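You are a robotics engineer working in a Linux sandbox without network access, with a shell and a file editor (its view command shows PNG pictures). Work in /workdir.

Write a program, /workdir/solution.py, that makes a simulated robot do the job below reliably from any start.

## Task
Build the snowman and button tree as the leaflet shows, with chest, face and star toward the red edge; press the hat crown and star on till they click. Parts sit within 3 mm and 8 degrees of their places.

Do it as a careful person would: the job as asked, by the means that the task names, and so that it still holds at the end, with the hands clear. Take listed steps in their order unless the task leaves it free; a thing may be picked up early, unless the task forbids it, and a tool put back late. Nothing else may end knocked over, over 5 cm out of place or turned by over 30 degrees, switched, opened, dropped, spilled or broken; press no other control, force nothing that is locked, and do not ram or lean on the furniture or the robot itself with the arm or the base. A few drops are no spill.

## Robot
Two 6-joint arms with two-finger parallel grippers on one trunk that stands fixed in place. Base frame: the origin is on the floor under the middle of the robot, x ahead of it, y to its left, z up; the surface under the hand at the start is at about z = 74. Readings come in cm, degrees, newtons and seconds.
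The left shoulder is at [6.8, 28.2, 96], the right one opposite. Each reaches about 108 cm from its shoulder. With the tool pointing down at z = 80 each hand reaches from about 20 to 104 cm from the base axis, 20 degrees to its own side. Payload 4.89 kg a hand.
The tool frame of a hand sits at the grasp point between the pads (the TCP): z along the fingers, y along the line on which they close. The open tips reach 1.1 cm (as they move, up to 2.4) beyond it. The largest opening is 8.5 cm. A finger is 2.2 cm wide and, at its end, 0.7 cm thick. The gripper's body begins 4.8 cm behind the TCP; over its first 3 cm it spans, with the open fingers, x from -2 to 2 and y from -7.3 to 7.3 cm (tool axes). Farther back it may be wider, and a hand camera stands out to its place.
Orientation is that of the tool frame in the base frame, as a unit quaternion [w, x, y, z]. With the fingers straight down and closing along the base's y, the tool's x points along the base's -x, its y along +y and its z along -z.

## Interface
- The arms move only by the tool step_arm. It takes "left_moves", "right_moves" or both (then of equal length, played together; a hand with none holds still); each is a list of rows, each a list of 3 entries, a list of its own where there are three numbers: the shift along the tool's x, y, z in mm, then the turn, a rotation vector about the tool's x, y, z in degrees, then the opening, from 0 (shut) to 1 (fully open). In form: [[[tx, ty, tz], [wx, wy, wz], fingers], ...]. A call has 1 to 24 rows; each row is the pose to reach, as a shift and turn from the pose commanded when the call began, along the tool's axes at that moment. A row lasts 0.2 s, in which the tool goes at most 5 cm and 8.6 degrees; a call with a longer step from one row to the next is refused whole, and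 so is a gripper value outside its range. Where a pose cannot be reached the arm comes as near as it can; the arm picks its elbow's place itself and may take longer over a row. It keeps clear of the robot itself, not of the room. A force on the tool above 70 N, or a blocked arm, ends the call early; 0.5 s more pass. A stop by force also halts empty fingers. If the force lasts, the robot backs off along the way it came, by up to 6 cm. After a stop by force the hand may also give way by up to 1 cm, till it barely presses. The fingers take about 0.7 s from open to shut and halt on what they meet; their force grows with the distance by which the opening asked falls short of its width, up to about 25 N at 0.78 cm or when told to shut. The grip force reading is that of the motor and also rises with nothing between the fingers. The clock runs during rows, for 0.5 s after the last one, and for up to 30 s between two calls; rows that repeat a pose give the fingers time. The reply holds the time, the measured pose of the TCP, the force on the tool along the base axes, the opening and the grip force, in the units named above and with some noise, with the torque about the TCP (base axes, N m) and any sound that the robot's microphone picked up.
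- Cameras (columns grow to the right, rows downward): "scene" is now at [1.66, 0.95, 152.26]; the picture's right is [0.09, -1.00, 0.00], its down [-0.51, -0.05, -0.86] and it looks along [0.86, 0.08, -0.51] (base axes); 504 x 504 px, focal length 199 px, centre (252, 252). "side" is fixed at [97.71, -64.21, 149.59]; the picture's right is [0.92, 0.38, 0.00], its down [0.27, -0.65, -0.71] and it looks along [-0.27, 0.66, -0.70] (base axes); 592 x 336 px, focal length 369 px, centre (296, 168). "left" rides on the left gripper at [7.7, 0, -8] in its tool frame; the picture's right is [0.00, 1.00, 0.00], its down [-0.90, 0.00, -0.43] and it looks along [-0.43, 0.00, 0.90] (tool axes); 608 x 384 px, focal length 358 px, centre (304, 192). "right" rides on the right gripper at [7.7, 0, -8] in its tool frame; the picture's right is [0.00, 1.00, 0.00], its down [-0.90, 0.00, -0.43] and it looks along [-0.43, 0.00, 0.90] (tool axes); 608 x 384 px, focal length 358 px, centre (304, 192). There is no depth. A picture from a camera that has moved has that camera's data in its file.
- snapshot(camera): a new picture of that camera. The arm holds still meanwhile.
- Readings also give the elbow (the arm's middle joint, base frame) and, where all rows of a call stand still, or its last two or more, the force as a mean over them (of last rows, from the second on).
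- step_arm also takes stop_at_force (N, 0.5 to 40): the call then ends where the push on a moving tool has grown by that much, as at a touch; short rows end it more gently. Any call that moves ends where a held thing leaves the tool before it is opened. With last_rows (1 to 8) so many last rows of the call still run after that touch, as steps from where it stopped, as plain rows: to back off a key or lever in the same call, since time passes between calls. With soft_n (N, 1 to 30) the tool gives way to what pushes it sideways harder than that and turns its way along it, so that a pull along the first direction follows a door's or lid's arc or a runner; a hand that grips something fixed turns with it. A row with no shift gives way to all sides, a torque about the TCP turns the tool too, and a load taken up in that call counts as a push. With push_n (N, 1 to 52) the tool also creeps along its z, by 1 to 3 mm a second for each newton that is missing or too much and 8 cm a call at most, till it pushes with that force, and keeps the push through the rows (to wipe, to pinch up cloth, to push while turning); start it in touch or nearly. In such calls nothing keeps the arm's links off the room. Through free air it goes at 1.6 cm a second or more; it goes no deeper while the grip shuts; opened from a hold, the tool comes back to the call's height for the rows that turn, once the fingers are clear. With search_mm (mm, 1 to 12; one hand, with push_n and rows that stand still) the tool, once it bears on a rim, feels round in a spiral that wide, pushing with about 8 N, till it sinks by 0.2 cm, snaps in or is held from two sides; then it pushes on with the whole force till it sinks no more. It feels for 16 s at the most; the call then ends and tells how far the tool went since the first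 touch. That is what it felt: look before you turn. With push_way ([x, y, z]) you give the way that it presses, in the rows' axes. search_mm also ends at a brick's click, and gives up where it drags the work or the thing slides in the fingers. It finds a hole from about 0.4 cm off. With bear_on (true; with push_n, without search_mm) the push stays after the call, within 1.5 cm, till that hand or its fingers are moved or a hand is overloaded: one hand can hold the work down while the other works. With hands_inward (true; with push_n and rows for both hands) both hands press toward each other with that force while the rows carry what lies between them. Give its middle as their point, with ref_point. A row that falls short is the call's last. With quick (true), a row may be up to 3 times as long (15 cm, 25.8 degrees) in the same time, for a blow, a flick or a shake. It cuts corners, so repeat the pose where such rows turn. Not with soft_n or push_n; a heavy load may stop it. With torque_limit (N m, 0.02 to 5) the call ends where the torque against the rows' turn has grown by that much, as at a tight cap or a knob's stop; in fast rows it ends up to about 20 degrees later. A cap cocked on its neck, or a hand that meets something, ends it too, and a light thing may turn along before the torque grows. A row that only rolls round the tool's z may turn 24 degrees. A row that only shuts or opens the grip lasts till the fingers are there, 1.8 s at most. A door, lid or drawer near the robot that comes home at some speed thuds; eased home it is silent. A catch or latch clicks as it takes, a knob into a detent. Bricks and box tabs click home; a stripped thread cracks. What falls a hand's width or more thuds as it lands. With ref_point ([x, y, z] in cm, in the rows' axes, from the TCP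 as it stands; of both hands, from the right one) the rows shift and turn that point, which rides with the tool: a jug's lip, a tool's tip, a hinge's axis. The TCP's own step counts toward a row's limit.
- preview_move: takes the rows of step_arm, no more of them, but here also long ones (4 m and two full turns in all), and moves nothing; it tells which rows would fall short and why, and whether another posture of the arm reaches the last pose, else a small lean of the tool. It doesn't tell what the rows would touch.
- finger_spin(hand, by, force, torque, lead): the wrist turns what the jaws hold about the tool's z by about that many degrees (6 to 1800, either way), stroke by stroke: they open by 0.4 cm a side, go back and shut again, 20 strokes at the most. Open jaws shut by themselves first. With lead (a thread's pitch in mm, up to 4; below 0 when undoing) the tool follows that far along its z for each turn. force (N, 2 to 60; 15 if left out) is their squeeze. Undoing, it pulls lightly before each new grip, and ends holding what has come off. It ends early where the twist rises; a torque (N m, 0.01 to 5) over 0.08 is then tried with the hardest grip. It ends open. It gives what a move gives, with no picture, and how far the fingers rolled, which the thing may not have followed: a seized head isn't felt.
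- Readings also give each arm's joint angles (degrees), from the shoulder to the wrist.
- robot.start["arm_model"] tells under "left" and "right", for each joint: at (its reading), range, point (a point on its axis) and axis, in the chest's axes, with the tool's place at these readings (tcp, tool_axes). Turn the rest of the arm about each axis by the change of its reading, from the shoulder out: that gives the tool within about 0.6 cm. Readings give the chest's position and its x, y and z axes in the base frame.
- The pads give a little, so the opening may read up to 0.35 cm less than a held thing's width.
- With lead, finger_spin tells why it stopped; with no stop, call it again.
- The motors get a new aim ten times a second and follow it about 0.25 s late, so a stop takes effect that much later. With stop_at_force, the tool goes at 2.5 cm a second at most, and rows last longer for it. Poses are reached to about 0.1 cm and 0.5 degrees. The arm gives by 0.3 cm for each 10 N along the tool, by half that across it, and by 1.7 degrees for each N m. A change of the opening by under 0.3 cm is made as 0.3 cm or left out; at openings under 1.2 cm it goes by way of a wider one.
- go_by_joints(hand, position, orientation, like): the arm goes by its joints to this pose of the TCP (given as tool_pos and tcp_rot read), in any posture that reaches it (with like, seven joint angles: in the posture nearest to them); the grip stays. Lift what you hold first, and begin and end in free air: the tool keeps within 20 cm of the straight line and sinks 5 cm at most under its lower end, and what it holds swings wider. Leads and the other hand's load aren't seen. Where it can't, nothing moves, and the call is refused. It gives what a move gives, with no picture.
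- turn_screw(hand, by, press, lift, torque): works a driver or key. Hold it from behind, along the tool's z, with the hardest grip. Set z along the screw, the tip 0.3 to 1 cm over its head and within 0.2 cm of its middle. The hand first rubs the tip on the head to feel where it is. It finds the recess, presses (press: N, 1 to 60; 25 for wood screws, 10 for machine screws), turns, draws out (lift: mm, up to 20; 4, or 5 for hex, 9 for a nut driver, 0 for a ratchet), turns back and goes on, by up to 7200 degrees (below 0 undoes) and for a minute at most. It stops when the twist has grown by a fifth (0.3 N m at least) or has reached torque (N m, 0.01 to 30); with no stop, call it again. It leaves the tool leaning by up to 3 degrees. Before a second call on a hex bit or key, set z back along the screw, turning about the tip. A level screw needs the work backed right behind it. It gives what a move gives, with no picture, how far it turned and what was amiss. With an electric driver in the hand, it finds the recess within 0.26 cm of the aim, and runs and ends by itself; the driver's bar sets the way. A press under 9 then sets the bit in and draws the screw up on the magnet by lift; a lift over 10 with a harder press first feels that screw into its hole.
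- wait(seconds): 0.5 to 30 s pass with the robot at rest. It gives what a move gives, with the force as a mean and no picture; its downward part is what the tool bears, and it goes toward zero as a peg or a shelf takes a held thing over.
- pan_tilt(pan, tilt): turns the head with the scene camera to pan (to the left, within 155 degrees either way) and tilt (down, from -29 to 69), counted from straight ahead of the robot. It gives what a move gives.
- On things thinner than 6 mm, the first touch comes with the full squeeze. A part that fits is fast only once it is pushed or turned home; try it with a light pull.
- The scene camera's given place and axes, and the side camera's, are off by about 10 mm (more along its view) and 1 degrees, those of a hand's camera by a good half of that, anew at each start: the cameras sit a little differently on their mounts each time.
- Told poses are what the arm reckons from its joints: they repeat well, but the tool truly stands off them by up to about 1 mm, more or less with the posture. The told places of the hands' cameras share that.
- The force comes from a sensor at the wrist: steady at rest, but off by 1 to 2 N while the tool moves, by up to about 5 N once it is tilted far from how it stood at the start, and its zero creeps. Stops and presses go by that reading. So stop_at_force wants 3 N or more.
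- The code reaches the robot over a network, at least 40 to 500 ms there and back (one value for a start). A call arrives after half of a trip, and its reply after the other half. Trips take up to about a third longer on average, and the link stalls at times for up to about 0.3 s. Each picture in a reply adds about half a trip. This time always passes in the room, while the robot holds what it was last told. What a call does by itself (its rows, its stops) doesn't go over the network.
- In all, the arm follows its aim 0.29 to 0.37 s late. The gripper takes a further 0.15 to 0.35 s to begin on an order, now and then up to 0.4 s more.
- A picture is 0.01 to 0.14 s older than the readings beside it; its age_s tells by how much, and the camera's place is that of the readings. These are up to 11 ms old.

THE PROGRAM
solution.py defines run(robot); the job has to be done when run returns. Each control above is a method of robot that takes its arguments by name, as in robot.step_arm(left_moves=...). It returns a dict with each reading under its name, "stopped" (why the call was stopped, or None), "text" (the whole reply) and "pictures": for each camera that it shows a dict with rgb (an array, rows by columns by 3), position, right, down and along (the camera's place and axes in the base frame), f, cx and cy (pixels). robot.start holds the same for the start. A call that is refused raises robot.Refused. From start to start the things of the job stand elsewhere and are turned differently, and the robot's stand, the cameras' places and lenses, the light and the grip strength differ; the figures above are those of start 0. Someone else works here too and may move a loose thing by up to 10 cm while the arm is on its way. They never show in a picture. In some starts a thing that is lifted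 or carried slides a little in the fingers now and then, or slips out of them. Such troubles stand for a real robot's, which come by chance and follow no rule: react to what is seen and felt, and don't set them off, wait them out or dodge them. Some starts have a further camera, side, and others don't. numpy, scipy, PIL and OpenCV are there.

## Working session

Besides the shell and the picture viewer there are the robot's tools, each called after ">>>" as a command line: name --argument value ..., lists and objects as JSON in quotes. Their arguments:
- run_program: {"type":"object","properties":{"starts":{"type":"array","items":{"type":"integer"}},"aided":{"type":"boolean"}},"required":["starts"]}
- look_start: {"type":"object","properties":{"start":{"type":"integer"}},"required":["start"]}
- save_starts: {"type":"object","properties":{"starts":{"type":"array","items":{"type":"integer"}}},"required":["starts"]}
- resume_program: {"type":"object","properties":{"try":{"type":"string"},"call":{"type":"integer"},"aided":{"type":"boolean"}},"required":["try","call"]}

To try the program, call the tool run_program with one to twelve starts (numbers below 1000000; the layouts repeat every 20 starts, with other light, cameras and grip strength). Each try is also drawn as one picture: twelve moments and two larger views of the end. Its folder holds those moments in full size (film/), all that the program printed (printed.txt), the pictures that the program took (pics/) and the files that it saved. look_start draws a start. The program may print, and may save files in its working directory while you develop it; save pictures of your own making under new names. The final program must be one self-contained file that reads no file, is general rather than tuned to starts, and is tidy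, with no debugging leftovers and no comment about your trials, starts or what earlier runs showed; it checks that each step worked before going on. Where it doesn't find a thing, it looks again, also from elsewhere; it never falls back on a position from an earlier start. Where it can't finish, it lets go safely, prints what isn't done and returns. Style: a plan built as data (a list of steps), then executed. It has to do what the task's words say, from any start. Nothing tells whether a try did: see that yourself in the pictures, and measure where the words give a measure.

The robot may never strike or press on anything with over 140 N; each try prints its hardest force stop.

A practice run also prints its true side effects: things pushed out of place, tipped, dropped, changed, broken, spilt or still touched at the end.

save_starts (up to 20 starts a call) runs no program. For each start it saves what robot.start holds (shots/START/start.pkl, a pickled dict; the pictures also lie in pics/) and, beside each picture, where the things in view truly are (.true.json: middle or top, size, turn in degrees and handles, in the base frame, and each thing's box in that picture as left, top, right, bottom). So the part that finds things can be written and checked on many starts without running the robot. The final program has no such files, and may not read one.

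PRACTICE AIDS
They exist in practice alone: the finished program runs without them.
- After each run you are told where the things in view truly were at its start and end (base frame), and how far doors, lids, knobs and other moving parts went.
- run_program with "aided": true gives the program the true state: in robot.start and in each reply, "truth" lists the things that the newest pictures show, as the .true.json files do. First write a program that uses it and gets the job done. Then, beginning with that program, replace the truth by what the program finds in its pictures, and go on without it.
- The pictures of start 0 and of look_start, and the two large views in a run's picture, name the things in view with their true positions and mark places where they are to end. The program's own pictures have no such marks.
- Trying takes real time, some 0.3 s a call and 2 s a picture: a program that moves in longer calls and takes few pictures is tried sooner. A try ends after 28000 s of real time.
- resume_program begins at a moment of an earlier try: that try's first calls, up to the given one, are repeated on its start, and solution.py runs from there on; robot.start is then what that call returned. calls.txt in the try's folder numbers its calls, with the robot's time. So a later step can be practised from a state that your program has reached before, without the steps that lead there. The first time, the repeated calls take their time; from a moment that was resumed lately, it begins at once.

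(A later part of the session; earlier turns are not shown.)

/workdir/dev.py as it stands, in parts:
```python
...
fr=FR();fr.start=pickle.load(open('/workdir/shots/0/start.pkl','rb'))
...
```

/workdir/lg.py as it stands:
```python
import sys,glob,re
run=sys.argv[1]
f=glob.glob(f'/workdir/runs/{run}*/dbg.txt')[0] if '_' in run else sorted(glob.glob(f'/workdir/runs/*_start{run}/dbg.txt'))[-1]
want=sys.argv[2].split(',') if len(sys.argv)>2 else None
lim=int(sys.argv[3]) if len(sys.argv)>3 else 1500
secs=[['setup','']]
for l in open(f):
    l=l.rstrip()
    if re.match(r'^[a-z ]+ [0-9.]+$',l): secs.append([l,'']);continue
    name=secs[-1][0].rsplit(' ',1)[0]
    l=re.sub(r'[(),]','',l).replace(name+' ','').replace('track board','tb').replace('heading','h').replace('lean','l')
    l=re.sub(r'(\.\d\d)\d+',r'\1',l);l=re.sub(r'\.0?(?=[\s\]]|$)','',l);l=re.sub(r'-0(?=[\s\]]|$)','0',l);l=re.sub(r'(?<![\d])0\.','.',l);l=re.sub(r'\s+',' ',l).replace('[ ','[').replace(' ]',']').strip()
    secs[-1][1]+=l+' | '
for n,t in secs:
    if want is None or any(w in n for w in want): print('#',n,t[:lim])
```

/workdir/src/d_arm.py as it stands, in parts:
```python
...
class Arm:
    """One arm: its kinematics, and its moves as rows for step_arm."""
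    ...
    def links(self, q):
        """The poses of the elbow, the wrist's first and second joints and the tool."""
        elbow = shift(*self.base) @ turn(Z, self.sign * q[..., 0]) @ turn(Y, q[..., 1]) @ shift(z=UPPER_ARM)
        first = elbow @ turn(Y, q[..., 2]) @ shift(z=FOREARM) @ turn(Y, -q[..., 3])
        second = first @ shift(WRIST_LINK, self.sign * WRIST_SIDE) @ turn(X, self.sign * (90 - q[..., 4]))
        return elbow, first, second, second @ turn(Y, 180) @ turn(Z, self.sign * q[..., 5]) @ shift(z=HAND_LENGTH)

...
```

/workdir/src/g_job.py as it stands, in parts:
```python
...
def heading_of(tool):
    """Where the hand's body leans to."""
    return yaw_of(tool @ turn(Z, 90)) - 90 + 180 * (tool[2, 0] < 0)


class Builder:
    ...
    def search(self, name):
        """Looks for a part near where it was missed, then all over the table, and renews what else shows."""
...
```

```bash
cd /workdir && cat > ev.py <<'E'
import sys,glob,re,ast
for f in sorted(sum([glob.glob(f'/workdir/runs/{r}*/moves.txt') for r in sys.argv[1:]],[])):
    last=None;n=0
    for l in open(f):
        i=l.rfind('] [');msgs=[m for m in ast.literal_eval(re.search(r'(\[["\'].*\]|\[\])\s*$',l).group(1)) if 'joints allow' not in m and not m.startswith(('heard','stopped'))]
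        key=[m for m in msgs]
        if key and key!=last and n<7:
            n+=1;v=re.findall(r'\[[^\]]*\]',l);print(f.split('/')[-2][9:],*l.split()[:4],v[1],v[3],[m[:75] for m in key])
        last=key
E
python ev.py 026 025
```

```text
803 257 529.3 right 6 [94.38, -9.07, 77.16] [17.1, 69.9, 0.0, 47.3, 144.8, 109.2, -147.4] ['the right forearm leant on something, up to 21 N']
810 431 924.2 right 14 [70.83, -15.8, 91.96] [19.8, 30.6, 0.0, 99.2, 154.5, 116.4, -136.0] ['stops so far: 1, the hardest at 95 N']
810 434 929.4 right 15 [70.86, -21.14, 92.01] [15.1, 32.1, 0.0, 86.0, 120.5, 114.7, -92.9] ['stops so far: 2, the hardest at 95 N']
810 437 934.2 right 16 [71.49, -20.77, 92.05] [14.2, 32.9, 0.0, 83.4, 117.5, 111.4, -87.4] ['stops so far: 3, the hardest at 95 N']
810 440 939.0 right 19 [71.07, -20.69, 90.18] [12.9, 33.3, 0.0, 84.6, 118.4, 107.3, -83.6] ['stops so far: 4, the hardest at 95 N']
810 443 944.4 right 18 [70.61, -23.96, 88.2] [9.0, 36.9, 0.0, 78.5, 105.3, 103.5, -55.7] ['stops so far: 5, the hardest at 95 N']
810 446 948.5 right 12 [70.86, -22.6, 88.22] [10.9, 35.5, 0.0, 82.4, 113.3, 105.8, -72.2] ['stops so far: 6, the hardest at 95 N']
810 447 950.3 right 12 [71.18, -24.08, 88.32] [9.6, 32.4, 0.0, 89.9, 125.8, 105.9, -93.8] ['stops so far: 7, the hardest at 95 N']
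819 312 672.1 right 6 [77.99, 14.63, 78.43] [22.7, 63.1, 0.0, 57.8, 140.9, 62.8, 127.5] ['the right forearm leant on something, up to 47 N', 'hardest press of base, trunk or arm so far: 47 N']
819 314 679.6 right 22 [32.16, -31.94, 107.66] [-7.1, -34.6, 0.0, 123.1, 87.7, 90.4, -7.3] ['hardest press of base, trunk or arm so far: 47 N']
```

```bash
cd /workdir && cat > t50.py <<'E'
from rv import *
a=Arm(fr,'right')
for q in ([17.1,69.9,47.3,144.8,109.2,-147.4],[22.7,63.1,57.8,140.9,62.8,127.5],[25.1,51.1,62.7,145.4,102.5,-160.6],[12.7,58.6,63.9,152.0,103.6,-158.1]):
    L=a.links(np.array(q));print([l[:3,3].round(1).tolist() for l in L], heading_of(L[-1]).round(),np.degrees(np.arcsin(L[-1][2,0])).round())
m=fr.start['arm_model']['right'];print(np.round(m['point'],1).tolist(),np.round(m['axis'],2).tolist(),m['range'])
E
python t50.py; ls runs/026_start819/film runs/026_start803/film | tr '\n' ' '; python lg.py 026_start819 "small teal" 500;  python lg.py 026_start803 "medium green" 400; python lg.py 026_start819 "widest teal" 500; ls runs/026_start819/pics | head -5
```

```text
[[44.1, -30.3, 110.6], [77.5, -20.0, 92.7], [82.0, -4.6, 97.3], [94.5, -9.1, 77.1]] -200.0 33.0
[[41.0, -27.4, 115.2], [72.0, -14.4, 95.1], [75.5, 1.6, 98.5], [78.0, 14.6, 78.3]] -100.0 33.0
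[[36.0, -28.0, 122.7], [68.4, -12.8, 106.9], [70.5, 3.0, 112.1], [83.9, 3.5, 92.0]] -178.0 34.0
[[41.4, -34.0, 118.1], [73.6, -26.8, 97.1], [79.2, -11.8, 102.0], [91.7, -14.8, 81.5]] -193.0 32.0
[[6.0, -42.0, 0.0], [5.7, -28.2, 0.0], [5.7, -28.2, 0.0], [16.9, -41.0, 41.1], [55.5, -40.1, 34.3], [55.2, -27.4, 34.3], [65.2, -27.2, 24.3]] [[0.0, 0.0, 1.0], [-0.02, 1.0, 0.0], [0.0, 0.0, 0.0], [-0.02, 1.0, 0.0], [0.02, -1.0, 0.0], [-1.0, -0.02, -0.0], [0.0, -0.0, -1.0]] [[-170.0, 170.0], [-95.0, 112.0], [0.0, 0.0], [2.0, 164.0], [-66.0, 273.0], [-170.0, 170.0], [-175.0, 175.0]]
runs/026_start803/film: 00_0s.png 01_26s.png 02_62s.png 03_116s.png 04_148s.png 05_187s.png 06_254s.png 07_325s.png 08_407s.png 09_511s.png 10_672s.png 11_829s.png  runs/026_start819/film: 00_0s.png 01_23s.png 02_70s.png 03_126s.png 04_160s.png 05_231s.png 06_286s.png 07_399s.png 08_499s.png 09_621s.png 10_858s.png 11_944s.png # small teal button 661.3 sight .92 [77.77 15.07 74.49] 0 0 [.04 -.05 .01] | take right cost .4 h -100 l 33 2.26 3.86 | pregrip 1 60 [-.03 -.07 .01] | off fell short [.31 .07 1.19] | small teal button: the fingers did not get down to the small teal button; trying again | sight .92 [77.73 14.99 74.49] 0 0 [-.04 -.08 0] | take left cost 0 h 70 l 33 2.26 3.86 | pregrip 1 57 [0 .07 .01] | gap 2.23 [-1.1 3.3 -.3] | in hand 1 42 [.12 0 0 0 0 0] 1 42 [.12 0 0 0 0 0] | tb .99 219 [.04 -.08 -.09] | tip 1 10 [-.01 0] | place h 71 
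# medium green button 521.0 sight .91 [94.68 -9.02 73.92] 0 0 [-.13 .23 .01] | take right cost .1 h -200 l 33 3.63 5.23 | pregrip .92 90 [-.03 -.04 -.01] | off None [.14 -.21 .58] | medium green button: the fingers did not get down to the medium green button; trying again | sight .95 [94.69 -9.05 73.92] 0 0 [.01 -.02 0] | take right cost 0 h -120 l 33 3.63 5.23 | pregrip .96 91 [-.01 -.04 0] | gap 3.6 [-2.1 .6 .4] | in hand 
# widest teal button 445.6 sight .95 [59.37 -23.11 74.52] 0 0 [-.04 .1 .03] | take right cost .1 h -40 l 33 4.97 6.57 | pregrip 1 120 [.06 -.01 .04] | widest teal button: the fingers shut to 0 cm instead of on the widest teal button; trying again | sight 0 [56.82 -21.5 74.49] 0 0 [-2.55 1.61 -.03] | sight 0 [57.83 -21.44 74.49] 0 0 [-1.54 1.67 -.03] | tb 1 23 [-.02 .11 -.17] | track blue tray 0 0 [0 0 0] | track tan tray .96 95 [-.25 -.1 1.03] | sight .95 [65.99 -29.19 74.46] 0 0 [-.02 -.01 -.02] | take right cost 0 h -10
000_left.json
000_left.png
000_right.json
000_right.png
000_scene.json
```

View /workdir/runs/026_start819/film.png

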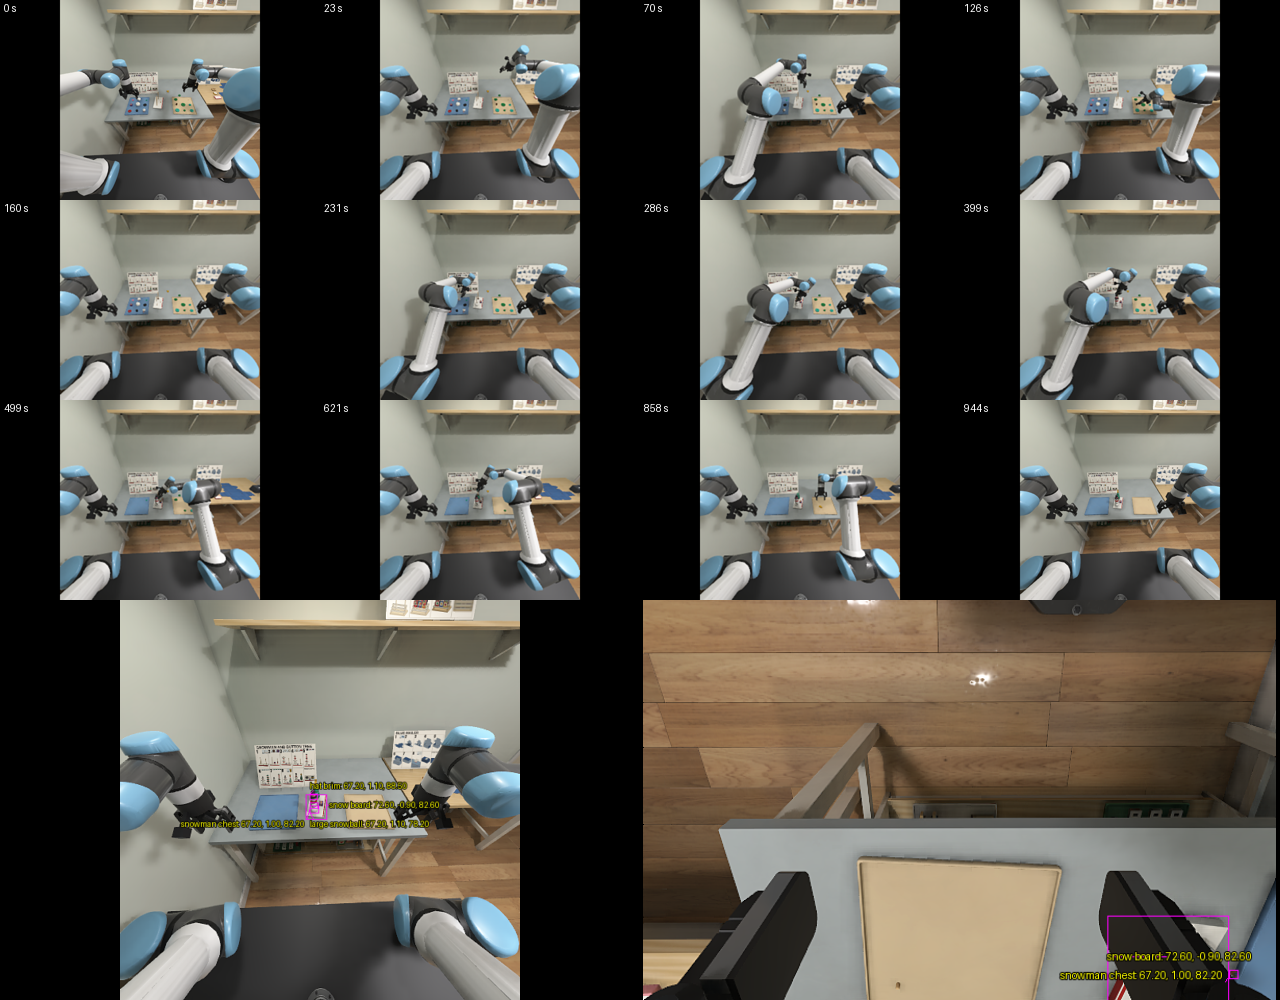

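```bash
cd /workdir; wc -l src/*.py; cat src/g_job.py
```

```text
   77 src/a_geo.py
  209 src/b_things.py
  278 src/c_vision.py
  120 src/d_arm.py
  190 src/e_scene.py
  221 src/f_plan.py
  574 src/g_job.py
 1669 total

# ---------------------------------------------------------------- the job

Step = namedtuple("Step", "part post clicks", defaults=[False])
PLAN = [
    Step("trunk", "short rod"), Step("gift", "square peg"),
    Step("snowball", "long rod"), Step("chest", "long rod"),
    Step("scarf", "long rod"), Step("head", "long rod"),
    Step("hat brim", "long rod"), Step("hat band", "long rod"), Step("hat crown", "long rod", clicks=True),
    Step("widest green button", "short rod"), Step("widest teal button", "short rod"),
    Step("large green button", "short rod"), Step("large teal button", "short rod"),
    Step("medium green button", "short rod"), Step("medium teal button", "short rod"),
    Step("small green button", "short rod"), Step("small teal button", "short rod"),
    Step("star", "short rod", clicks=True),
]
TABLE_HEIGHT = 74.0
# How often the hands may set out for a part within one step.
PATIENCE = 24
# Where the hands look to get an overview: x, and y toward the hand's own side.
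OVERVIEW = [(72, 12), (88, 24), (72, 32), (53, 27), (56, 0)]
FAR_END = (92, 26)
CLOSER_LOOKS = [(48, 12), (50, 38), (68, 40), (68, 14), (86, 8), (86, 38), (100, 20)]
# Views of the board that show how a camera sits on its hand: heading toward the own side, lean, distance.
CALIBRATION_VIEWS = [(0, -12, 34), (70, 20, 29), (110, -5, 33), (150, 35, 29)]


class Impasse(Exception):
    """The job cannot go on."""


class Setback(Impasse):
    """Something went wrong that another try may put right."""


class Slip(Setback):
    """The held part has left the fingers."""


def seat_of(step):
    """Where a part belongs, in the board's frame."""
    below = [other for other in PLAN[:PLAN.index(step)] if other.post == step.post]
    post = POSTS[step.post]
    return shift(post.x, post.y, BOARD_TOP + sum(PARTS[other.part].height for other in below))


def may_fall(step):
    return 0.0 if step.clicks else 0.4 if step.post == "square peg" else 3.0


def heading_of(tool):
    """Where the hand's body leans to."""
    return yaw_of(tool @ turn(Z, 90)) - 90 + 180 * (tool[2, 0] < 0)


class Builder:
    def __init__(self, robot):
        self.robot = robot
        self.arms = [Arm(robot, "right"), Arm(robot, "left")]
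        self.scene = Scene(TABLE_HEIGHT)
        self.held, self.grip = None, None
        self.spoilt, self.patience = [], 0

    # ------------------------------------------------------------ moving and looking

    def load(self):
        """Points on the held part, in the tool frame."""
        if not self.held:
            return np.zeros((0, 3))
        return apply(inv(self.grip.tool), np.vstack([piece.points for piece in PARTS[self.held].shape]))

    def lost_grip(self, stopped):
        return bool(self.held) and (self.arm.gap < 0.6 * self.grip.width or "left the tool" in (stopped or ""))

    def check(self, stopped):
        """Raises a setback if the held part is gone or the move was stopped."""
        DEBUG and stopped and print('   stopped:', stopped[:90], self.arm.pose[:3, 3], self.arm.force, self.arm.gap)
        self.check_grip(stopped)
        if stopped:
            raise Setback(f"the {self.arm.side} arm {stopped.split(';')[0]}")

    def check_grip(self, stopped):
        """Raises a setback if the held part is gone. It is then first looked for right below the hand."""
        if self.lost_grip(stopped):
            name, self.held = self.held, None
            pose = self.arm.pose @ inv(self.grip.tool)
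            self.scene.poses[name] = shift(z=self.scene.ground(pose[:3, 3]) - pose[2, 3]) @ pose
            self.arm.open_to(self.grip.width + 1.2)
            raise Slip(f"the {name} slipped out of the fingers")

    def use(self, arm):
        if arm is not self.arm:
            self.travel(parking(self.arm))
            self.arm = arm

    def path_to(self, goal, low=False):
        gap = self.grip.width if self.held else self.arm.opening
        return plan_path(self.scene, self.arm, goal, gap, self.load(), low)

    def travel(self, goal, low=False):
        path = self.path_to(goal, low)
        if path is None:
            raise Setback(f"the {self.arm.side} arm has no free way")
        self.go_along(path)

    def go_along(self, path):
        start, stopped = self.arm.aim, self.arm.follow(path)
        if stopped and not self.lost_grip(stopped):
            DEBUG and print('   blocked at', self.arm.pose[:3, 3], self.arm.joints(self.arm.pose).round())
            self.retrace([start] + path)
        self.check(stopped)

    def retrace(self, path):
        """Backs off along a path on which the arm was stopped, and keeps it farther from the wall if that was near."""
        arm = self.arm
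        arm.blocked_at.append(arm.pose)
        leftmost = arm.links(arm.joints(arm.pose))[1][1, 3] + LINK_RADIUS
        if leftmost > self.scene.left_bound - 3:
            self.scene.left_bound = leftmost - 3
        reached = np.argmin([distance + angle / 2 for distance, angle in (apart(arm.pose, pose) for pose in path)])
        for pose in path[max(reached - 2, 0):reached][::-1]:
            arm.slide(pose)

    def rise(self, height):
        self.check(self.arm.slide(shift(z=height) @ self.arm.aim))

    def snap(self, tag=""):
        view = View(self.robot.snapshot(camera=self.arm.side)["pictures"][self.arm.side], self.arm)
        DEBUG and DEBUG.snap(tag, view, self)
        return view

    def look_at(self, target, distance, heading, lean, level=0.0, tag=""):
        """A list with one view of the target, empty if the hand can get none."""
        if not self.held:
            self.arm.opening = FULL_GAP
        tool = plan_view(self.scene, self.arm, np.array(target, float), distance, heading, lean, level, self.load())
        path = tool is not None and self.path_to(tool)
        if not path:
            return []
        self.go_along(path)
        return [self.snap(tag)]

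    def look_over(self, spots, distance, heading, lean):
        """Views of spots of the table on the side of the hand in use."""
        side, table = -self.arm.sign, self.scene.table
        level = 0 if "leaflet" in self.scene.poses else table + 30
        return [view for x, y in spots
                for view in self.look_at((x, y * side, table), distance, heading * side, lean, level, "survey")]

    # ------------------------------------------------------------ finding things

    def get_ready(self):
        """Finds the board, the trays and the leaflet, measures the cameras' mounts, then finds the parts."""
        scene, views = self.scene, []
        for self.arm in self.arms:
            self.rise(max(scene.table + 32 - self.arm.aim[2, 3], 0.5))
        for arm in self.arms:
            self.use(arm)
            overview = self.look_over(OVERVIEW, 42, 0, 15)
            arm.table_colour = table_colour([view.raw for view in overview])
            for view in overview:
                view.develop()
            views += overview + self.look_over([FAR_END], 50, 160, 35)
        for name in FURNISHINGS:
            scene.find_furnishing(name, views)
        for arm in self.arms[::-1]:
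            if len(scene.poses) < len(FURNISHINGS):
                self.use(arm)
                views += self.look_over(CLOSER_LOOKS[:5], 42, 90, 20)
                for name in [name for name in FURNISHINGS if name not in scene.poses]:
                    scene.find_furnishing(name, views)
        if "board" not in scene.poses:
            raise Setback("the board is nowhere to be seen")
        if "blue tray" in scene.poses:
            scene.left_bound = max(scene.poses["blue tray"][1, 3] + TRAY_TO_BOUND, LEFT_BOUND)
        boards = [self.calibrate(arm, views) for arm in sorted(self.arms, key=lambda arm: arm is not self.arm)]
        scene.table = np.mean([pose[2, 3] for pose in boards])
        scene.poses["board"] = boards[-1]
        for name, pose in scene.poses.items():
            pose[2, 3] = scene.table
            scene.track(name, views)
        scene.find_parts(list(PARTS), views)

    def calibrate(self, arm, earlier):
        """Fits the camera's mount to views of the board from several sides. Gives the board's pose."""
        self.use(arm)
        scene = self.scene
        for attempt in range(3):
            views = [view for view in earlier if view.arm is arm and attempt == 0]
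            for heading, lean, distance in CALIBRATION_VIEWS:
                views += self.look_at(apply(scene.poses["board"], (0, 0, 5)), distance,
                                      -arm.sign * (heading - 25 * attempt), lean, scene.table + 21, "board")
            found = fit(views, scene.shape("board"), scene.poses["board"], [2, 2, 0.1, 0, 0, 5],
                        reaches=(16, 12, 8, 6, 4, 3, 2, 2), mount_play=[0.7, 0.7, 1.2, 0.7, 0.7, 0.7])
            DEBUG and print('   mount', arm.side, six_of(arm.mount).round(2), round(found.support, 2), found.points, found.pose[:3, 3].round(2), yaw_of(found.pose).round(1))
            if found.support > 0.82:
                for view in earlier:
                    view.uncover()
                return found.pose
            arm.mount = np.eye(4)
            scene.find_furnishing("board", views[-2:])
        raise Setback(f"the {arm.side} camera does not agree with itself about the board")

    def search(self, name):
        """Looks for a part near where it was missed, then all over the table, and renews what else shows."""
        scene = self.scene
        near = (scene.missed[name] or [self.arm.pose[:3, 3]])[-1]
        sides = sorted(self.arms, key=lambda arm: near[1] * arm.sign - 8 * (arm is self.arm))
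        rounds = [(sides[0], [(near[0], -near[1] * sides[0].sign)], 38, 120, 25)]
        rounds += [(arm, OVERVIEW, 42, 0, 15) for arm in sides]
        rounds += [(arm, [spot], 32, 100, 20) for arm in sides for spot in CLOSER_LOOKS]
        for arm, *how in rounds:
            self.use(arm)
            views = self.look_over(*how)
            for other in FURNISHINGS:
                if views and other != "leaflet" and scene.track(other, views) is False:
                    scene.find_furnishing(other, views)
            if name in scene.find_parts([part for part in PARTS if part not in scene.built], views):
                return
        raise Impasse(f"the {name} is nowhere to be seen")

    def inspect(self, name, heading):
        """Measures a loose part from close by. Tells whether it lay where it was believed to be."""
        scene = self.scene
        centre, best, found = middle_of(name, scene.poses[name]), 0.55, None
        for turned, lean in ((0, 33), (60, 12)):
            for view in self.look_at(centre, 19, heading + turned, lean, tag="look " + name):
                sure, pose = scene.sight(name, view, centre, 2.5, view.free)
                unmoved = scene.settle(name, [view], scene.poses[name])
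                if sureness(unmoved) > sure + 0.1:
                    DEBUG and print('   unmoved', round(sure, 2))
                    sure, pose = sureness(unmoved), unmoved.pose
                DEBUG and print('   sight', name, round(sure, 2), pose[:3, 3].round(2), yaw_of(pose).round(1), tilt_of(pose).round(1), (middle_of(name, pose) - centre).round(2))
                if sure > best:
                    best, found = sure, scene.face_front(name, [view], pose)
            if best > 0.7:
                break
        if found is None:
            scene.forget(name)
            return False
        scene.poses[name] = found
        return norm(middle_of(name, found) - centre) < 1.2

    # ------------------------------------------------------------ taking and putting

    def goals(self, step):
        yaws = np.arange(0, 360, PARTS[step.part].period or 10)
        return self.scene.poses["board"] @ seat_of(step) @ turn(Z, yaws)

    def picks(self, name):
        picks = plan_picks(self.scene, self.arms, name, self.scene.poses[name], self.spoilt)
        return sorted((pick._replace(cost=pick.cost + 0.4 * (pick.arm is not self.arm)) for pick in picks),
                      key=lambda pick: pick.cost)

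    def choose(self, name, goals, fall, aside_only):
        picks = self.picks(name)
        direct = plan_transfer(self.scene, name, picks if aside_only else firm(picks), goals, fall)
        return direct or picks and plan_staging(self.scene, self.arms, name, picks, goals, fall)

    def fetch(self, name, goals, fall, aside_only=False):
        """Ends with the part in a grip that can bring it to one of the goals."""
        scene, dragged = self.scene, False
        while self.patience > 0:
            self.patience -= 1
            if name not in scene.poses:
                self.search(name)
            way = self.choose(name, goals, fall, aside_only)
            if way:
                self.use(way.pick.arm)
            if not self.inspect(name, heading_of(way.pick.tool if way else self.arm.aim)):
                continue
            way = self.choose(name, goals, fall, aside_only)
            if (not way or way.pick.cramped) and not dragged and self.drag(name):
                dragged = True
            elif not way:
                if aside_only:
                    raise Setback(f"the {name} cannot be moved aside")
                self.make_room(name)
            elif way.pick.arm is not self.arm:
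                self.use(way.pick.arm)
            else:
                self.take(name, way.pick)
                if way.stages is None:
                    return
                self.put_down(way.stages)
        raise Impasse(f"the {name} could not be taken")

    def drag(self, name):
        """Drags a flat part away from what keeps the fingers from it. Tells whether there was a way."""
        arm, scene = self.arm, self.scene
        plan = plan_drag(scene, arm, name)
        if plan is None:
            return False
        tool, way = plan
        DEBUG and print('   drag', name, way, heading_of(tool))
        arm.opening = 0
        self.travel(shift(z=2) @ tool)
        if arm.slide(shift(z=-0.4) @ tool, 0.3, stop_at_force=3):
            arm.rest_at(shift(z=-0.1) @ arm.aim)
            arm.slide(shift(*way) @ arm.aim, 0.6)
            scene.poses[name] = shift(*way) @ scene.poses[name]
        self.rise(4)
        return True

    def make_room(self, name):
        """Moves aside a loose part that keeps the fingers from this one."""
        scene, rated = self.scene, []
        for other in [other for other in PARTS if other in scene.poses and other != name]:
            distance = norm(scene.poses[other][:2, 3] - scene.poses[name][:2, 3])
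            if distance < 9 and self.picks(other):
                pose = scene.poses.pop(other)
                rated.append((distance + 10 * (not self.picks(name)), other))
                scene.poses[other] = pose
        if not rated:
            raise Setback(f"no grip reaches the {name}")
        _, other = min(rated)
        DEBUG and print('   make room', rated)
        self.fetch(other, aside(scene, other, scene.poses[other]), 0.3, aside_only=True)
        self.put_down(aside(scene, other, self.arm.pose @ inv(self.grip.tool)))

    def take(self, name, pick):
        arm, scene = self.arm, self.scene
        DEBUG and print('   take', name, arm.side, 'cost', round(pick.cost, 1), 'heading', heading_of(pick.tool).round(), 'lean', np.degrees(np.arcsin(pick.tool[2, 0])).round(), pick.grip.width, pick.opening)
        arm.opening = pick.opening
        self.travel(shift(z=PARTS[name].height + 1.2) @ pick.tool)
        seen = scene.settle(name, [self.snap("pregrip " + name)], scene.poses[name])
        DEBUG and print('   pregrip', round(seen.support, 2), seen.points, (seen.pose - scene.poses[name])[:3, 3])
        if seen.points > 8 and (seen.support < 0.48 or norm((seen.pose - scene.poses[name])[:2, 3]) > 0.4):
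            self.rise(4)
            raise Setback(f"the {name} is no longer under the fingers")
        self.spoilt.append(pick.tool)
        touched = arm.slide(pick.tool, 0.5, stop_at_force=6)
        if apart(arm.pose, pick.tool)[0] > 0.25:
            DEBUG and print('   off', touched, (arm.pose - pick.tool)[:3, 3])
            self.rise(6)
            raise Setback(f"the fingers did not get down to the {name}")
        if touched:
            self.rise(0.2)
        arm.open_to(0)
        if abs(arm.gap - pick.grip.width) > 0.3:
            width = arm.gap
            arm.open_to(pick.opening)
            self.rise(6)
            raise Setback(f"the fingers shut to {width:.1f} cm instead of on the {name}")
        in_hand = inv(arm.pose) @ scene.poses.pop(name)
        in_hand[1, 3] -= apply(in_hand, apply(pick.grip.tool, (0, 0, 0)))[1]
        self.held, self.grip = name, pick.grip._replace(tool=inv(in_hand))
        DEBUG and print('   gap', arm.gap, arm.force)

    def let_go(self, pose):
        """Opens the fingers and lifts them clear; the part is then believed to be at this pose."""
        name, self.held = self.held, None
        self.check(self.arm.open_to(self.grip.width + 1.2))
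        self.scene.poses[name] = pose
        self.rise(PARTS[name].height + 1.5)

    def put_down(self, stages):
        """Sets the held part down in one of these resting poses."""
        scene, arm = self.scene, self.arm
        place = plan_place(scene, scene.terrain(0), arm, arm.aim, self.grip, stages, 1.0)
        if place is None:
            raise Setback(f"there is no place to put the {self.held} down")
        DEBUG and print('   put down', place.part[:3, 3].round(1), yaw_of(place.part).round(), tilt_of(place.part).round(), place.short)
        self.travel(shift(z=3) @ place.tool, low=True)
        self.check_grip(arm.slide(shift(z=0.03) @ place.tool, 0.4, stop_at_force=4))
        self.let_go(place.part)

    def measure_grip(self, view):
        """Finds how the held part sits in the fingers."""
        name = self.held
        believed = view.tool @ inv(self.grip.tool)
        frame = shift(*middle_of(name, believed)) @ turn(Z, heading_of(view.tool))
        shape, twist = PARTS[name].shape + PARTS[name].details, 4 * (PARTS[name].period == 360)
        found = fit([view], shape, believed, [0.3, 0.2, 0, 0, 0, twist], frame, (10, 6, 4, 4), 2.5)
        slid = fit([view], shape, believed, [0.8, 0.1, 0, 0, 0, twist], frame, (26, 16, 10, 6, 4, 4), 2.5)
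        DEBUG and print('   in hand', name, *[(round(f.support, 2), f.points, six_of(inv(frame) @ f.pose @ inv(believed) @ frame).round(2)) for f in (found, slid)])
        if slid.support > found.support + 0.08:
            found = slid
        if found.support > 0.55:
            self.grip = self.grip._replace(tool=inv(found.pose) @ view.tool)
        covered = np.zeros(view.free.shape, np.uint8)
        for piece in PARTS[name].shape:
            fill(covered, view.project(apply(view.tool @ inv(self.grip.tool), piece.points)), 1)
        view.free &= cv2.dilate(covered, np.ones((11, 11), np.uint8)) == 0

    def plan_down(self, step):
        scene, arm = self.scene, self.arm
        place = plan_place(scene, scene.terrain(0), arm, arm.aim, self.grip, self.goals(step), may_fall(step))
        if place is None:
            raise Setback(f"the {step.part} cannot be placed in this grip")
        return place

    def aim_at(self, step):
        """Measures the held part and its post in one picture, and plans the way down."""
        scene, arm, post = self.scene, self.arm, POSTS[step.post]
        level = scene.table + TRAVEL_LEVEL
        for attempt in range(3):
            tool = self.plan_down(step).tool
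            hovers = [raised(shift(*apply(turn(Z, heading_of(tool)), (back, 0, 0))) @ tool, level) for back in (5, 4, 0)]
            self.travel(next((hover for hover in hovers if np.isfinite(arm.strain(hover))), hovers[-1]))
            view = self.snap("hover " + step.part)
            self.measure_grip(view)
            before = scene.poses["board"]
            if not scene.track("board", [view]):
                self.find_board(heading_of(tool))
            if apart(before, scene.poses["board"])[0] < 1:
                break
        else:
            raise Setback("the board does not stay where it was seen")
        if step.post == "square peg":
            self.travel(shift(z=post.top) @ self.plan_down(step).tool)
            view = self.snap("low " + step.part)
            self.measure_grip(view)
            scene.track("board", [view])
        else:
            tip = scene.poses["board"] @ shift(*post)
            found = fit([view], ROD_TIP, tip, [0.1, 0.1, 0, 0, 0, 0], reaches=(3, 2, 2))
            DEBUG and print('   tip', round(found.support, 2), found.points, turn(Z, -heading_of(tool))[:2, :2] @ (found.pose - tip)[:2, 3])
            if found.support > 0.7 and found.points >= 6:
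                scene.poses["board"] = found.pose @ inv(shift(*post))
        return self.plan_down(step)

    def find_board(self, heading):
        """Finds the board again from wider views."""
        scene = self.scene
        for attempt in range(4):
            views = self.look_at(apply(scene.poses["board"], (0, 0, 4)), 36 + 4 * attempt, heading + 50 * attempt, 20,
                                 scene.table + TRAVEL_LEVEL, "reboard")
            for view in views:
                if self.held:
                    self.measure_grip(view)
                if not scene.track("board", views):
                    scene.find_furnishing("board", views)
                if scene.track("board", views):
                    return
        raise Setback("the board is not where it was")

    def lower(self, tool, depth, near):
        """Lowers the held part over its post toward this tool pose, giving way where it catches.

        Gives the pose as corrected by that, and how far above it the hand ended.
        """
        arm = self.arm
        self.travel(shift(z=depth + 1.2) @ tool)
        self.check(arm.rest_at(arm.aim))
        calm, lag = arm.force, ((arm.aim - arm.pose) @ inv(self.grip.tool))[:2, 3]
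        tool = shift(*lag) @ tool
        for force in (7, 7, 10, 10, 13):
            stopped = arm.slide(shift(z=0.05) @ tool, 0.5, stop_at_force=force)
            self.check_grip(stopped)
            left = arm.pose[2, 3] - tool[2, 3]
            DEBUG and print('   down', bool(stopped), 'left', round(left, 2), 'of', round(depth, 2), turn(Z, -heading_of(tool))[:3, :3] @ (arm.force - calm), 'lag', turn(Z, -heading_of(tool))[:2, :2] @ lag)
            if not stopped or left < near or arm.clicked:
                break
            arm.rest_at(shift(z=left - 0.2) @ tool)
            push = (arm.force - calm)[:2]
            DEBUG and print('   feel', turn(Z, -heading_of(tool))[:3, :3] @ (arm.force - calm))
            tool = shift(*(0.07 * push / max(norm(push), 1))) @ tool
            arm.slide(shift(z=left + 0.5) @ tool)
        return tool, left

    def fit_on(self, step):
        """Puts the held part on its post and lets go. A part that slips there may still drop into place."""
        arm, scene = self.arm, self.scene
        place = self.aim_at(step)
        depth = scene.table + POSTS[step.post].top - place.part[2, 3] - place.short
        DEBUG and print('   place', step.part, 'heading', heading_of(place.tool).round(), 'lean', np.degrees(np.arcsin(place.tool[2, 0])).round(), 'short', round(place.short, 2), 'cost', round(place.cost, 1))
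        try:
            self.bring_home(step, place.tool, depth)
        except Slip:
            if step.clicks and not arm.clicked:
                raise
            print(f"The {step.part} slipped out of the fingers over its post.")
            self.rise(PARTS[step.part].height + 1.5)
        else:
            self.let_go(place.part)
        del scene.poses[step.part]
        scene.built[step.part] = inv(scene.poses["board"]) @ place.part

    def bring_home(self, step, tool, depth):
        """Moves the held part down its post, and presses it on if it clicks."""
        arm, near = self.arm, 0.55 if step.clicks else 0.35
        arm.clicked = False
        tool, left = self.lower(tool, depth, near)
        if left > max(near, depth - 2) and not arm.clicked:
            DEBUG and self.snap("stuck " + step.part)
            self.check(arm.slide(shift(z=depth + 1.2) @ tool))
            raise Setback(f"the {step.part} stuck {left:.1f} cm above its place")
        if step.clicks:
            self.press(step, shift(z=max(left - 0.2, 0)) @ tool)

    def press(self, step, tool):
        """Presses the held part down, harder each time, until it clicks."""
        arm = self.arm
        for force in (12, 20, 28, 38):
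            if arm.clicked:
                break
            stopped = arm.slide(shift(z=-force / 30 - 0.1) @ tool, 0.15, stop_at_force=force)
            DEBUG and print('   press', force, bool(stopped), round(arm.pose[2, 3] - tool[2, 3], 2), arm.force)
            self.check_grip(stopped)
        if not arm.clicked:
            self.check(arm.slide(shift(z=3) @ tool, 0.5, stop_at_force=5))
            raise Setback(f"the {step.part} did not click")
        arm.slide(shift(z=0.05) @ tool)

    def verify(self, step):
        """Looks whether the part sits in its place; if not, it counts as loose again."""
        scene, name, part = self.scene, step.part, PARTS[step.part]
        heading, misplaced = heading_of(self.arm.aim), None
        for turned, lean in ((0, -5), (70, 5), (-70, 20)):
            for view in self.look_at(middle_of(name, scene.pose(name)), 25, heading + turned, lean, scene.table + 21,
                                     "after " + name):
                if scene.track("board", [view]) is False:
                    self.find_board(heading)
                seat = scene.pose(name)
                for yaw in range(0, max(part.period, 1), 20):
                    found = fit([view], part.shape, seat @ turn(Z, yaw), [0.08, 0.08, 0.5, 0, 0, 8 * bool(part.period)],
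                                None, (8, 5, 3, 2), 1.6)
                    *_, high, _, _, twist = six_of(inv(seat) @ found.pose)
                    DEBUG and (yaw == 0 or found.support > 0.7) and print('   verify', name, round(found.support, 2), found.points, six_of(inv(seat) @ found.pose).round(2))
                    if found.support > 0.5 and abs(high) < 0.6 and abs(wrap(twist, part.period or 360)) < 5:
                        return
                    if found.support > (misplaced.support if misplaced else 0.7):
                        misplaced = found
        if step.clicks:
            print(f"The {name} clicked, but the pictures do not confirm how it sits.")
            return
        scene.poses[name] = misplaced.pose if misplaced else scene.pose(name)
        del scene.built[name]
        raise Setback(f"the {name} does not sit as it should")

    def set_aside(self):
        """Frees the hand, if it holds a part."""
        if self.held:
            self.put_down(aside(self.scene, self.held, self.arm.pose @ inv(self.grip.tool)))

    def build(self, step):
        self.spoilt, self.patience, refused = [], PATIENCE, 0
        for _ in range(10):
            try:
                if self.held and (self.held != step.part or refused >= 2):
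                    self.set_aside()
                if not self.held:
                    refused = 0
                    self.fetch(step.part, self.goals(step), may_fall(step))
                self.fit_on(step)
                self.verify(step)
                return
            except Setback as setback:
                refused += 1
                print(f"{step.part}: {setback}; trying again")
        raise Setback(f"the {step.part} is not in its place")

    def finish(self):
        """Lets go of anything held and takes the hand away."""
        for action in (self.set_aside, lambda: self.travel(parking(self.arm))):
            try:
                action()
            except Impasse as impasse:
                print("While clearing up:", impasse)


def run(robot):
    builder = Builder(robot)
    try:
        builder.get_ready()
        for step in PLAN:
            DEBUG and print(step.part, DEBUG.t)
            builder.build(step)
        print("The snowman and the tree are built.")
    except Impasse as impasse:
        missing = [step.part for step in PLAN if step.part not in builder.scene.built]
        print(f"Stopped because {impasse}. Not in place: {', '.join(missing)}.")
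    builder.finish()
```

```bash
cd /workdir; cat src/d_arm.py
```

```text
# ---------------------------------------------------------------- arms

UPPER_ARM, FOREARM, WRIST_SIDE, WRIST_LINK, HAND_LENGTH = 42.5, 39.2, 13.4, 10.0, 24.2
ROW_SHIFT, ROW_TURN, ROWS_A_CALL = 4.5, 8.0, 24
FULL_GAP = 8.5
# How far ahead and to its side an idle hand waits, and how far the other hand keeps from it.
PARKED_AT, PARKED_CLEARANCE = 32.0, 22.0


def wrist_of(tool):
    return tool[..., :3, 3] - HAND_LENGTH * tool[..., :3, 2]


class Arm:
    """One arm: its kinematics, and its moves as rows for step_arm."""

    def __init__(self, robot, side):
        self.robot, self.side = robot, side
        model = robot.start["arm_model"][side]
        self.base = np.add(robot.start["chest position"], model["point"][0])
        self.sign = model["axis"][0][2]
        self.limits = np.delete(model["range"], 2, axis=0) + [6, -6]
        self.mount = np.eye(4)
        self.table_colour = np.full(3, 125.0)
        self.opening = FULL_GAP
        self.clicked = False
        self.blocked_at = []
        self.read(robot.start)
        self.aim = self.pose

    def read(self, reply):
        w, x, y, z = reply[self.side + "_tcp_rot"]
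        self.pose = shift(*reply[self.side + "_tool_pos"])
        self.pose[:3, :3] = Rotation.from_quat([x, y, z, w]).as_matrix()
        self.gap = reply[self.side + "_finger_gap"]
        self.force = np.array(reply[self.side + "_wrist_force"])

    def joints(self, pose):
        """The joint angles for tool poses, elbow up; NaN where the arm cannot reach."""
        wrist = wrist_of(pose) - self.base
        span = np.hypot(wrist[..., 0], wrist[..., 1])
        with np.errstate(invalid="ignore"):
            azimuth = np.arctan2(wrist[..., 1], wrist[..., 0]) - np.arcsin(self.sign * WRIST_SIDE / span)
            m = turn(Z, -np.degrees(azimuth)) @ pose @ turn(Y, 180)
            pitch = np.arctan2(m[..., 0, 2], m[..., 2, 2])
            side = np.arcsin(np.clip(m[..., 1, 2], -1, 1))
            roll = np.arctan2(m[..., 1, 0], m[..., 1, 1])
            out = np.sqrt(span ** 2 - WRIST_SIDE ** 2) - WRIST_LINK * np.cos(pitch)
            up = wrist[..., 2] + WRIST_LINK * np.sin(pitch)
            elbow = np.arccos((out ** 2 + up ** 2 - UPPER_ARM ** 2 - FOREARM ** 2) / (2 * UPPER_ARM * FOREARM))
        shoulder = np.arctan2(out, up) - np.arctan2(FOREARM * np.sin(elbow), UPPER_ARM + FOREARM * np.cos(elbow))
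        return np.degrees(np.stack([self.sign * azimuth, shoulder, elbow, shoulder + elbow - pitch,
                                    np.pi / 2 + self.sign * side, -self.sign * roll], -1))

    def links(self, q):
        """The poses of the elbow, the wrist's first and second joints and the tool."""
        elbow = shift(*self.base) @ turn(Z, self.sign * q[..., 0]) @ turn(Y, q[..., 1]) @ shift(z=UPPER_ARM)
        first = elbow @ turn(Y, q[..., 2]) @ shift(z=FOREARM) @ turn(Y, -q[..., 3])
        second = first @ shift(WRIST_LINK, self.sign * WRIST_SIDE) @ turn(X, self.sign * (90 - q[..., 4]))
        return elbow, first, second, second @ turn(Y, 180) @ turn(Z, self.sign * q[..., 5]) @ shift(z=HAND_LENGTH)

    def strain(self, pose):
        """How awkward tool poses are for the arm: 0 at ease, infinite out of reach."""
        q = self.joints(pose)
        within = np.all((q > self.limits[:, 0]) & (q < self.limits[:, 1]), -1)
        within &= (q[..., 2] > 16) & (abs(q[..., 4] - 90) < 68)
        awkward = np.maximum(40 - q[..., 2], 0) / 24 + np.maximum(abs(q[..., 4] - 90) - 45, 0) / 23
        for point in (pose[..., :3, 3], wrist_of(pose)):
            within &= norm(point[..., :2] - [PARKED_AT, PARKED_AT * self.sign], axis=-1) > PARKED_CLEARANCE
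        awkward += sum(2 * (norm(wrist_of(pose) - wrist_of(other), axis=-1) < 15) for other in self.blocked_at)
        return np.where(within, awkward, np.inf)

    def swing(self, start, end):
        """Tool poses from start to end with every joint turning evenly."""
        a, b = self.joints(start), self.joints(end)
        dense = self.links(a + np.linspace(0, 1, 200)[:, None] * (b - a))[-1]
        steps = inv(dense[:-1]) @ dense[1:]
        size = np.maximum(norm(steps[:, :3, 3], axis=1) / ROW_SHIFT,
                          np.degrees(Rotation.from_matrix(steps[:, :3, :3]).magnitude()) / ROW_TURN)
        gone = np.r_[0, np.cumsum(size + 1e-9)]
        marks = np.interp(np.linspace(0, gone[-1], int(gone[-1]) + 2)[1:], gone, np.linspace(0, 1, 200))
        return list(self.links(a + marks[:, None] * (b - a))[-1])

    @staticmethod
    def line(start, end, step=ROW_SHIFT):
        """Tool poses along the straight line from start to end."""
        six = six_of(inv(start) @ end)
        count = int(max(norm(six[:3]) / step, norm(six[3:]) / ROW_TURN)) + 1
        return [start @ nudge(six * k / count) for k in range(1, count + 1)]

    def follow(self, poses, **options):
        """Plays tool poses row by row. Gives why the move was stopped, or None."""
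        calls = -(-len(poses) // ROWS_A_CALL)
        for chunk in np.array_split(np.array(poses), calls):
            sixes = [six_of(inv(self.aim) @ pose) for pose in chunk]
            rows = [[(10 * six[:3]).tolist(), six[3:].tolist(), self.opening / FULL_GAP] for six in sixes]
            try:
                reply = self.robot.step_arm(**{self.side + "_moves": rows}, **options)
            except self.robot.Refused as refusal:
                return f"was refused a move ({refusal})"
            self.read(reply)
            self.clicked |= bool(re.search(r"^heard.*(snap|click)", reply["text"], re.MULTILINE))
            self.aim = chunk[-1]
            distance, angle = apart(self.aim, self.pose)
            if reply["stopped"] or distance > 1.2 or angle > 4:
                self.aim = self.pose
                return reply["stopped"] or "fell short"
        return None

    def slide(self, end, step=ROW_SHIFT, **options):
        return self.follow(self.line(self.aim, end, step) + [end], **options)

    def rest_at(self, pose):
        """Goes to a pose close by and stays, so that the force is read as a mean."""
        return self.follow([pose] * 4)

    def open_to(self, gap):
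        self.opening = float(np.clip(gap, 0, FULL_GAP))
        return self.follow([self.aim])
```

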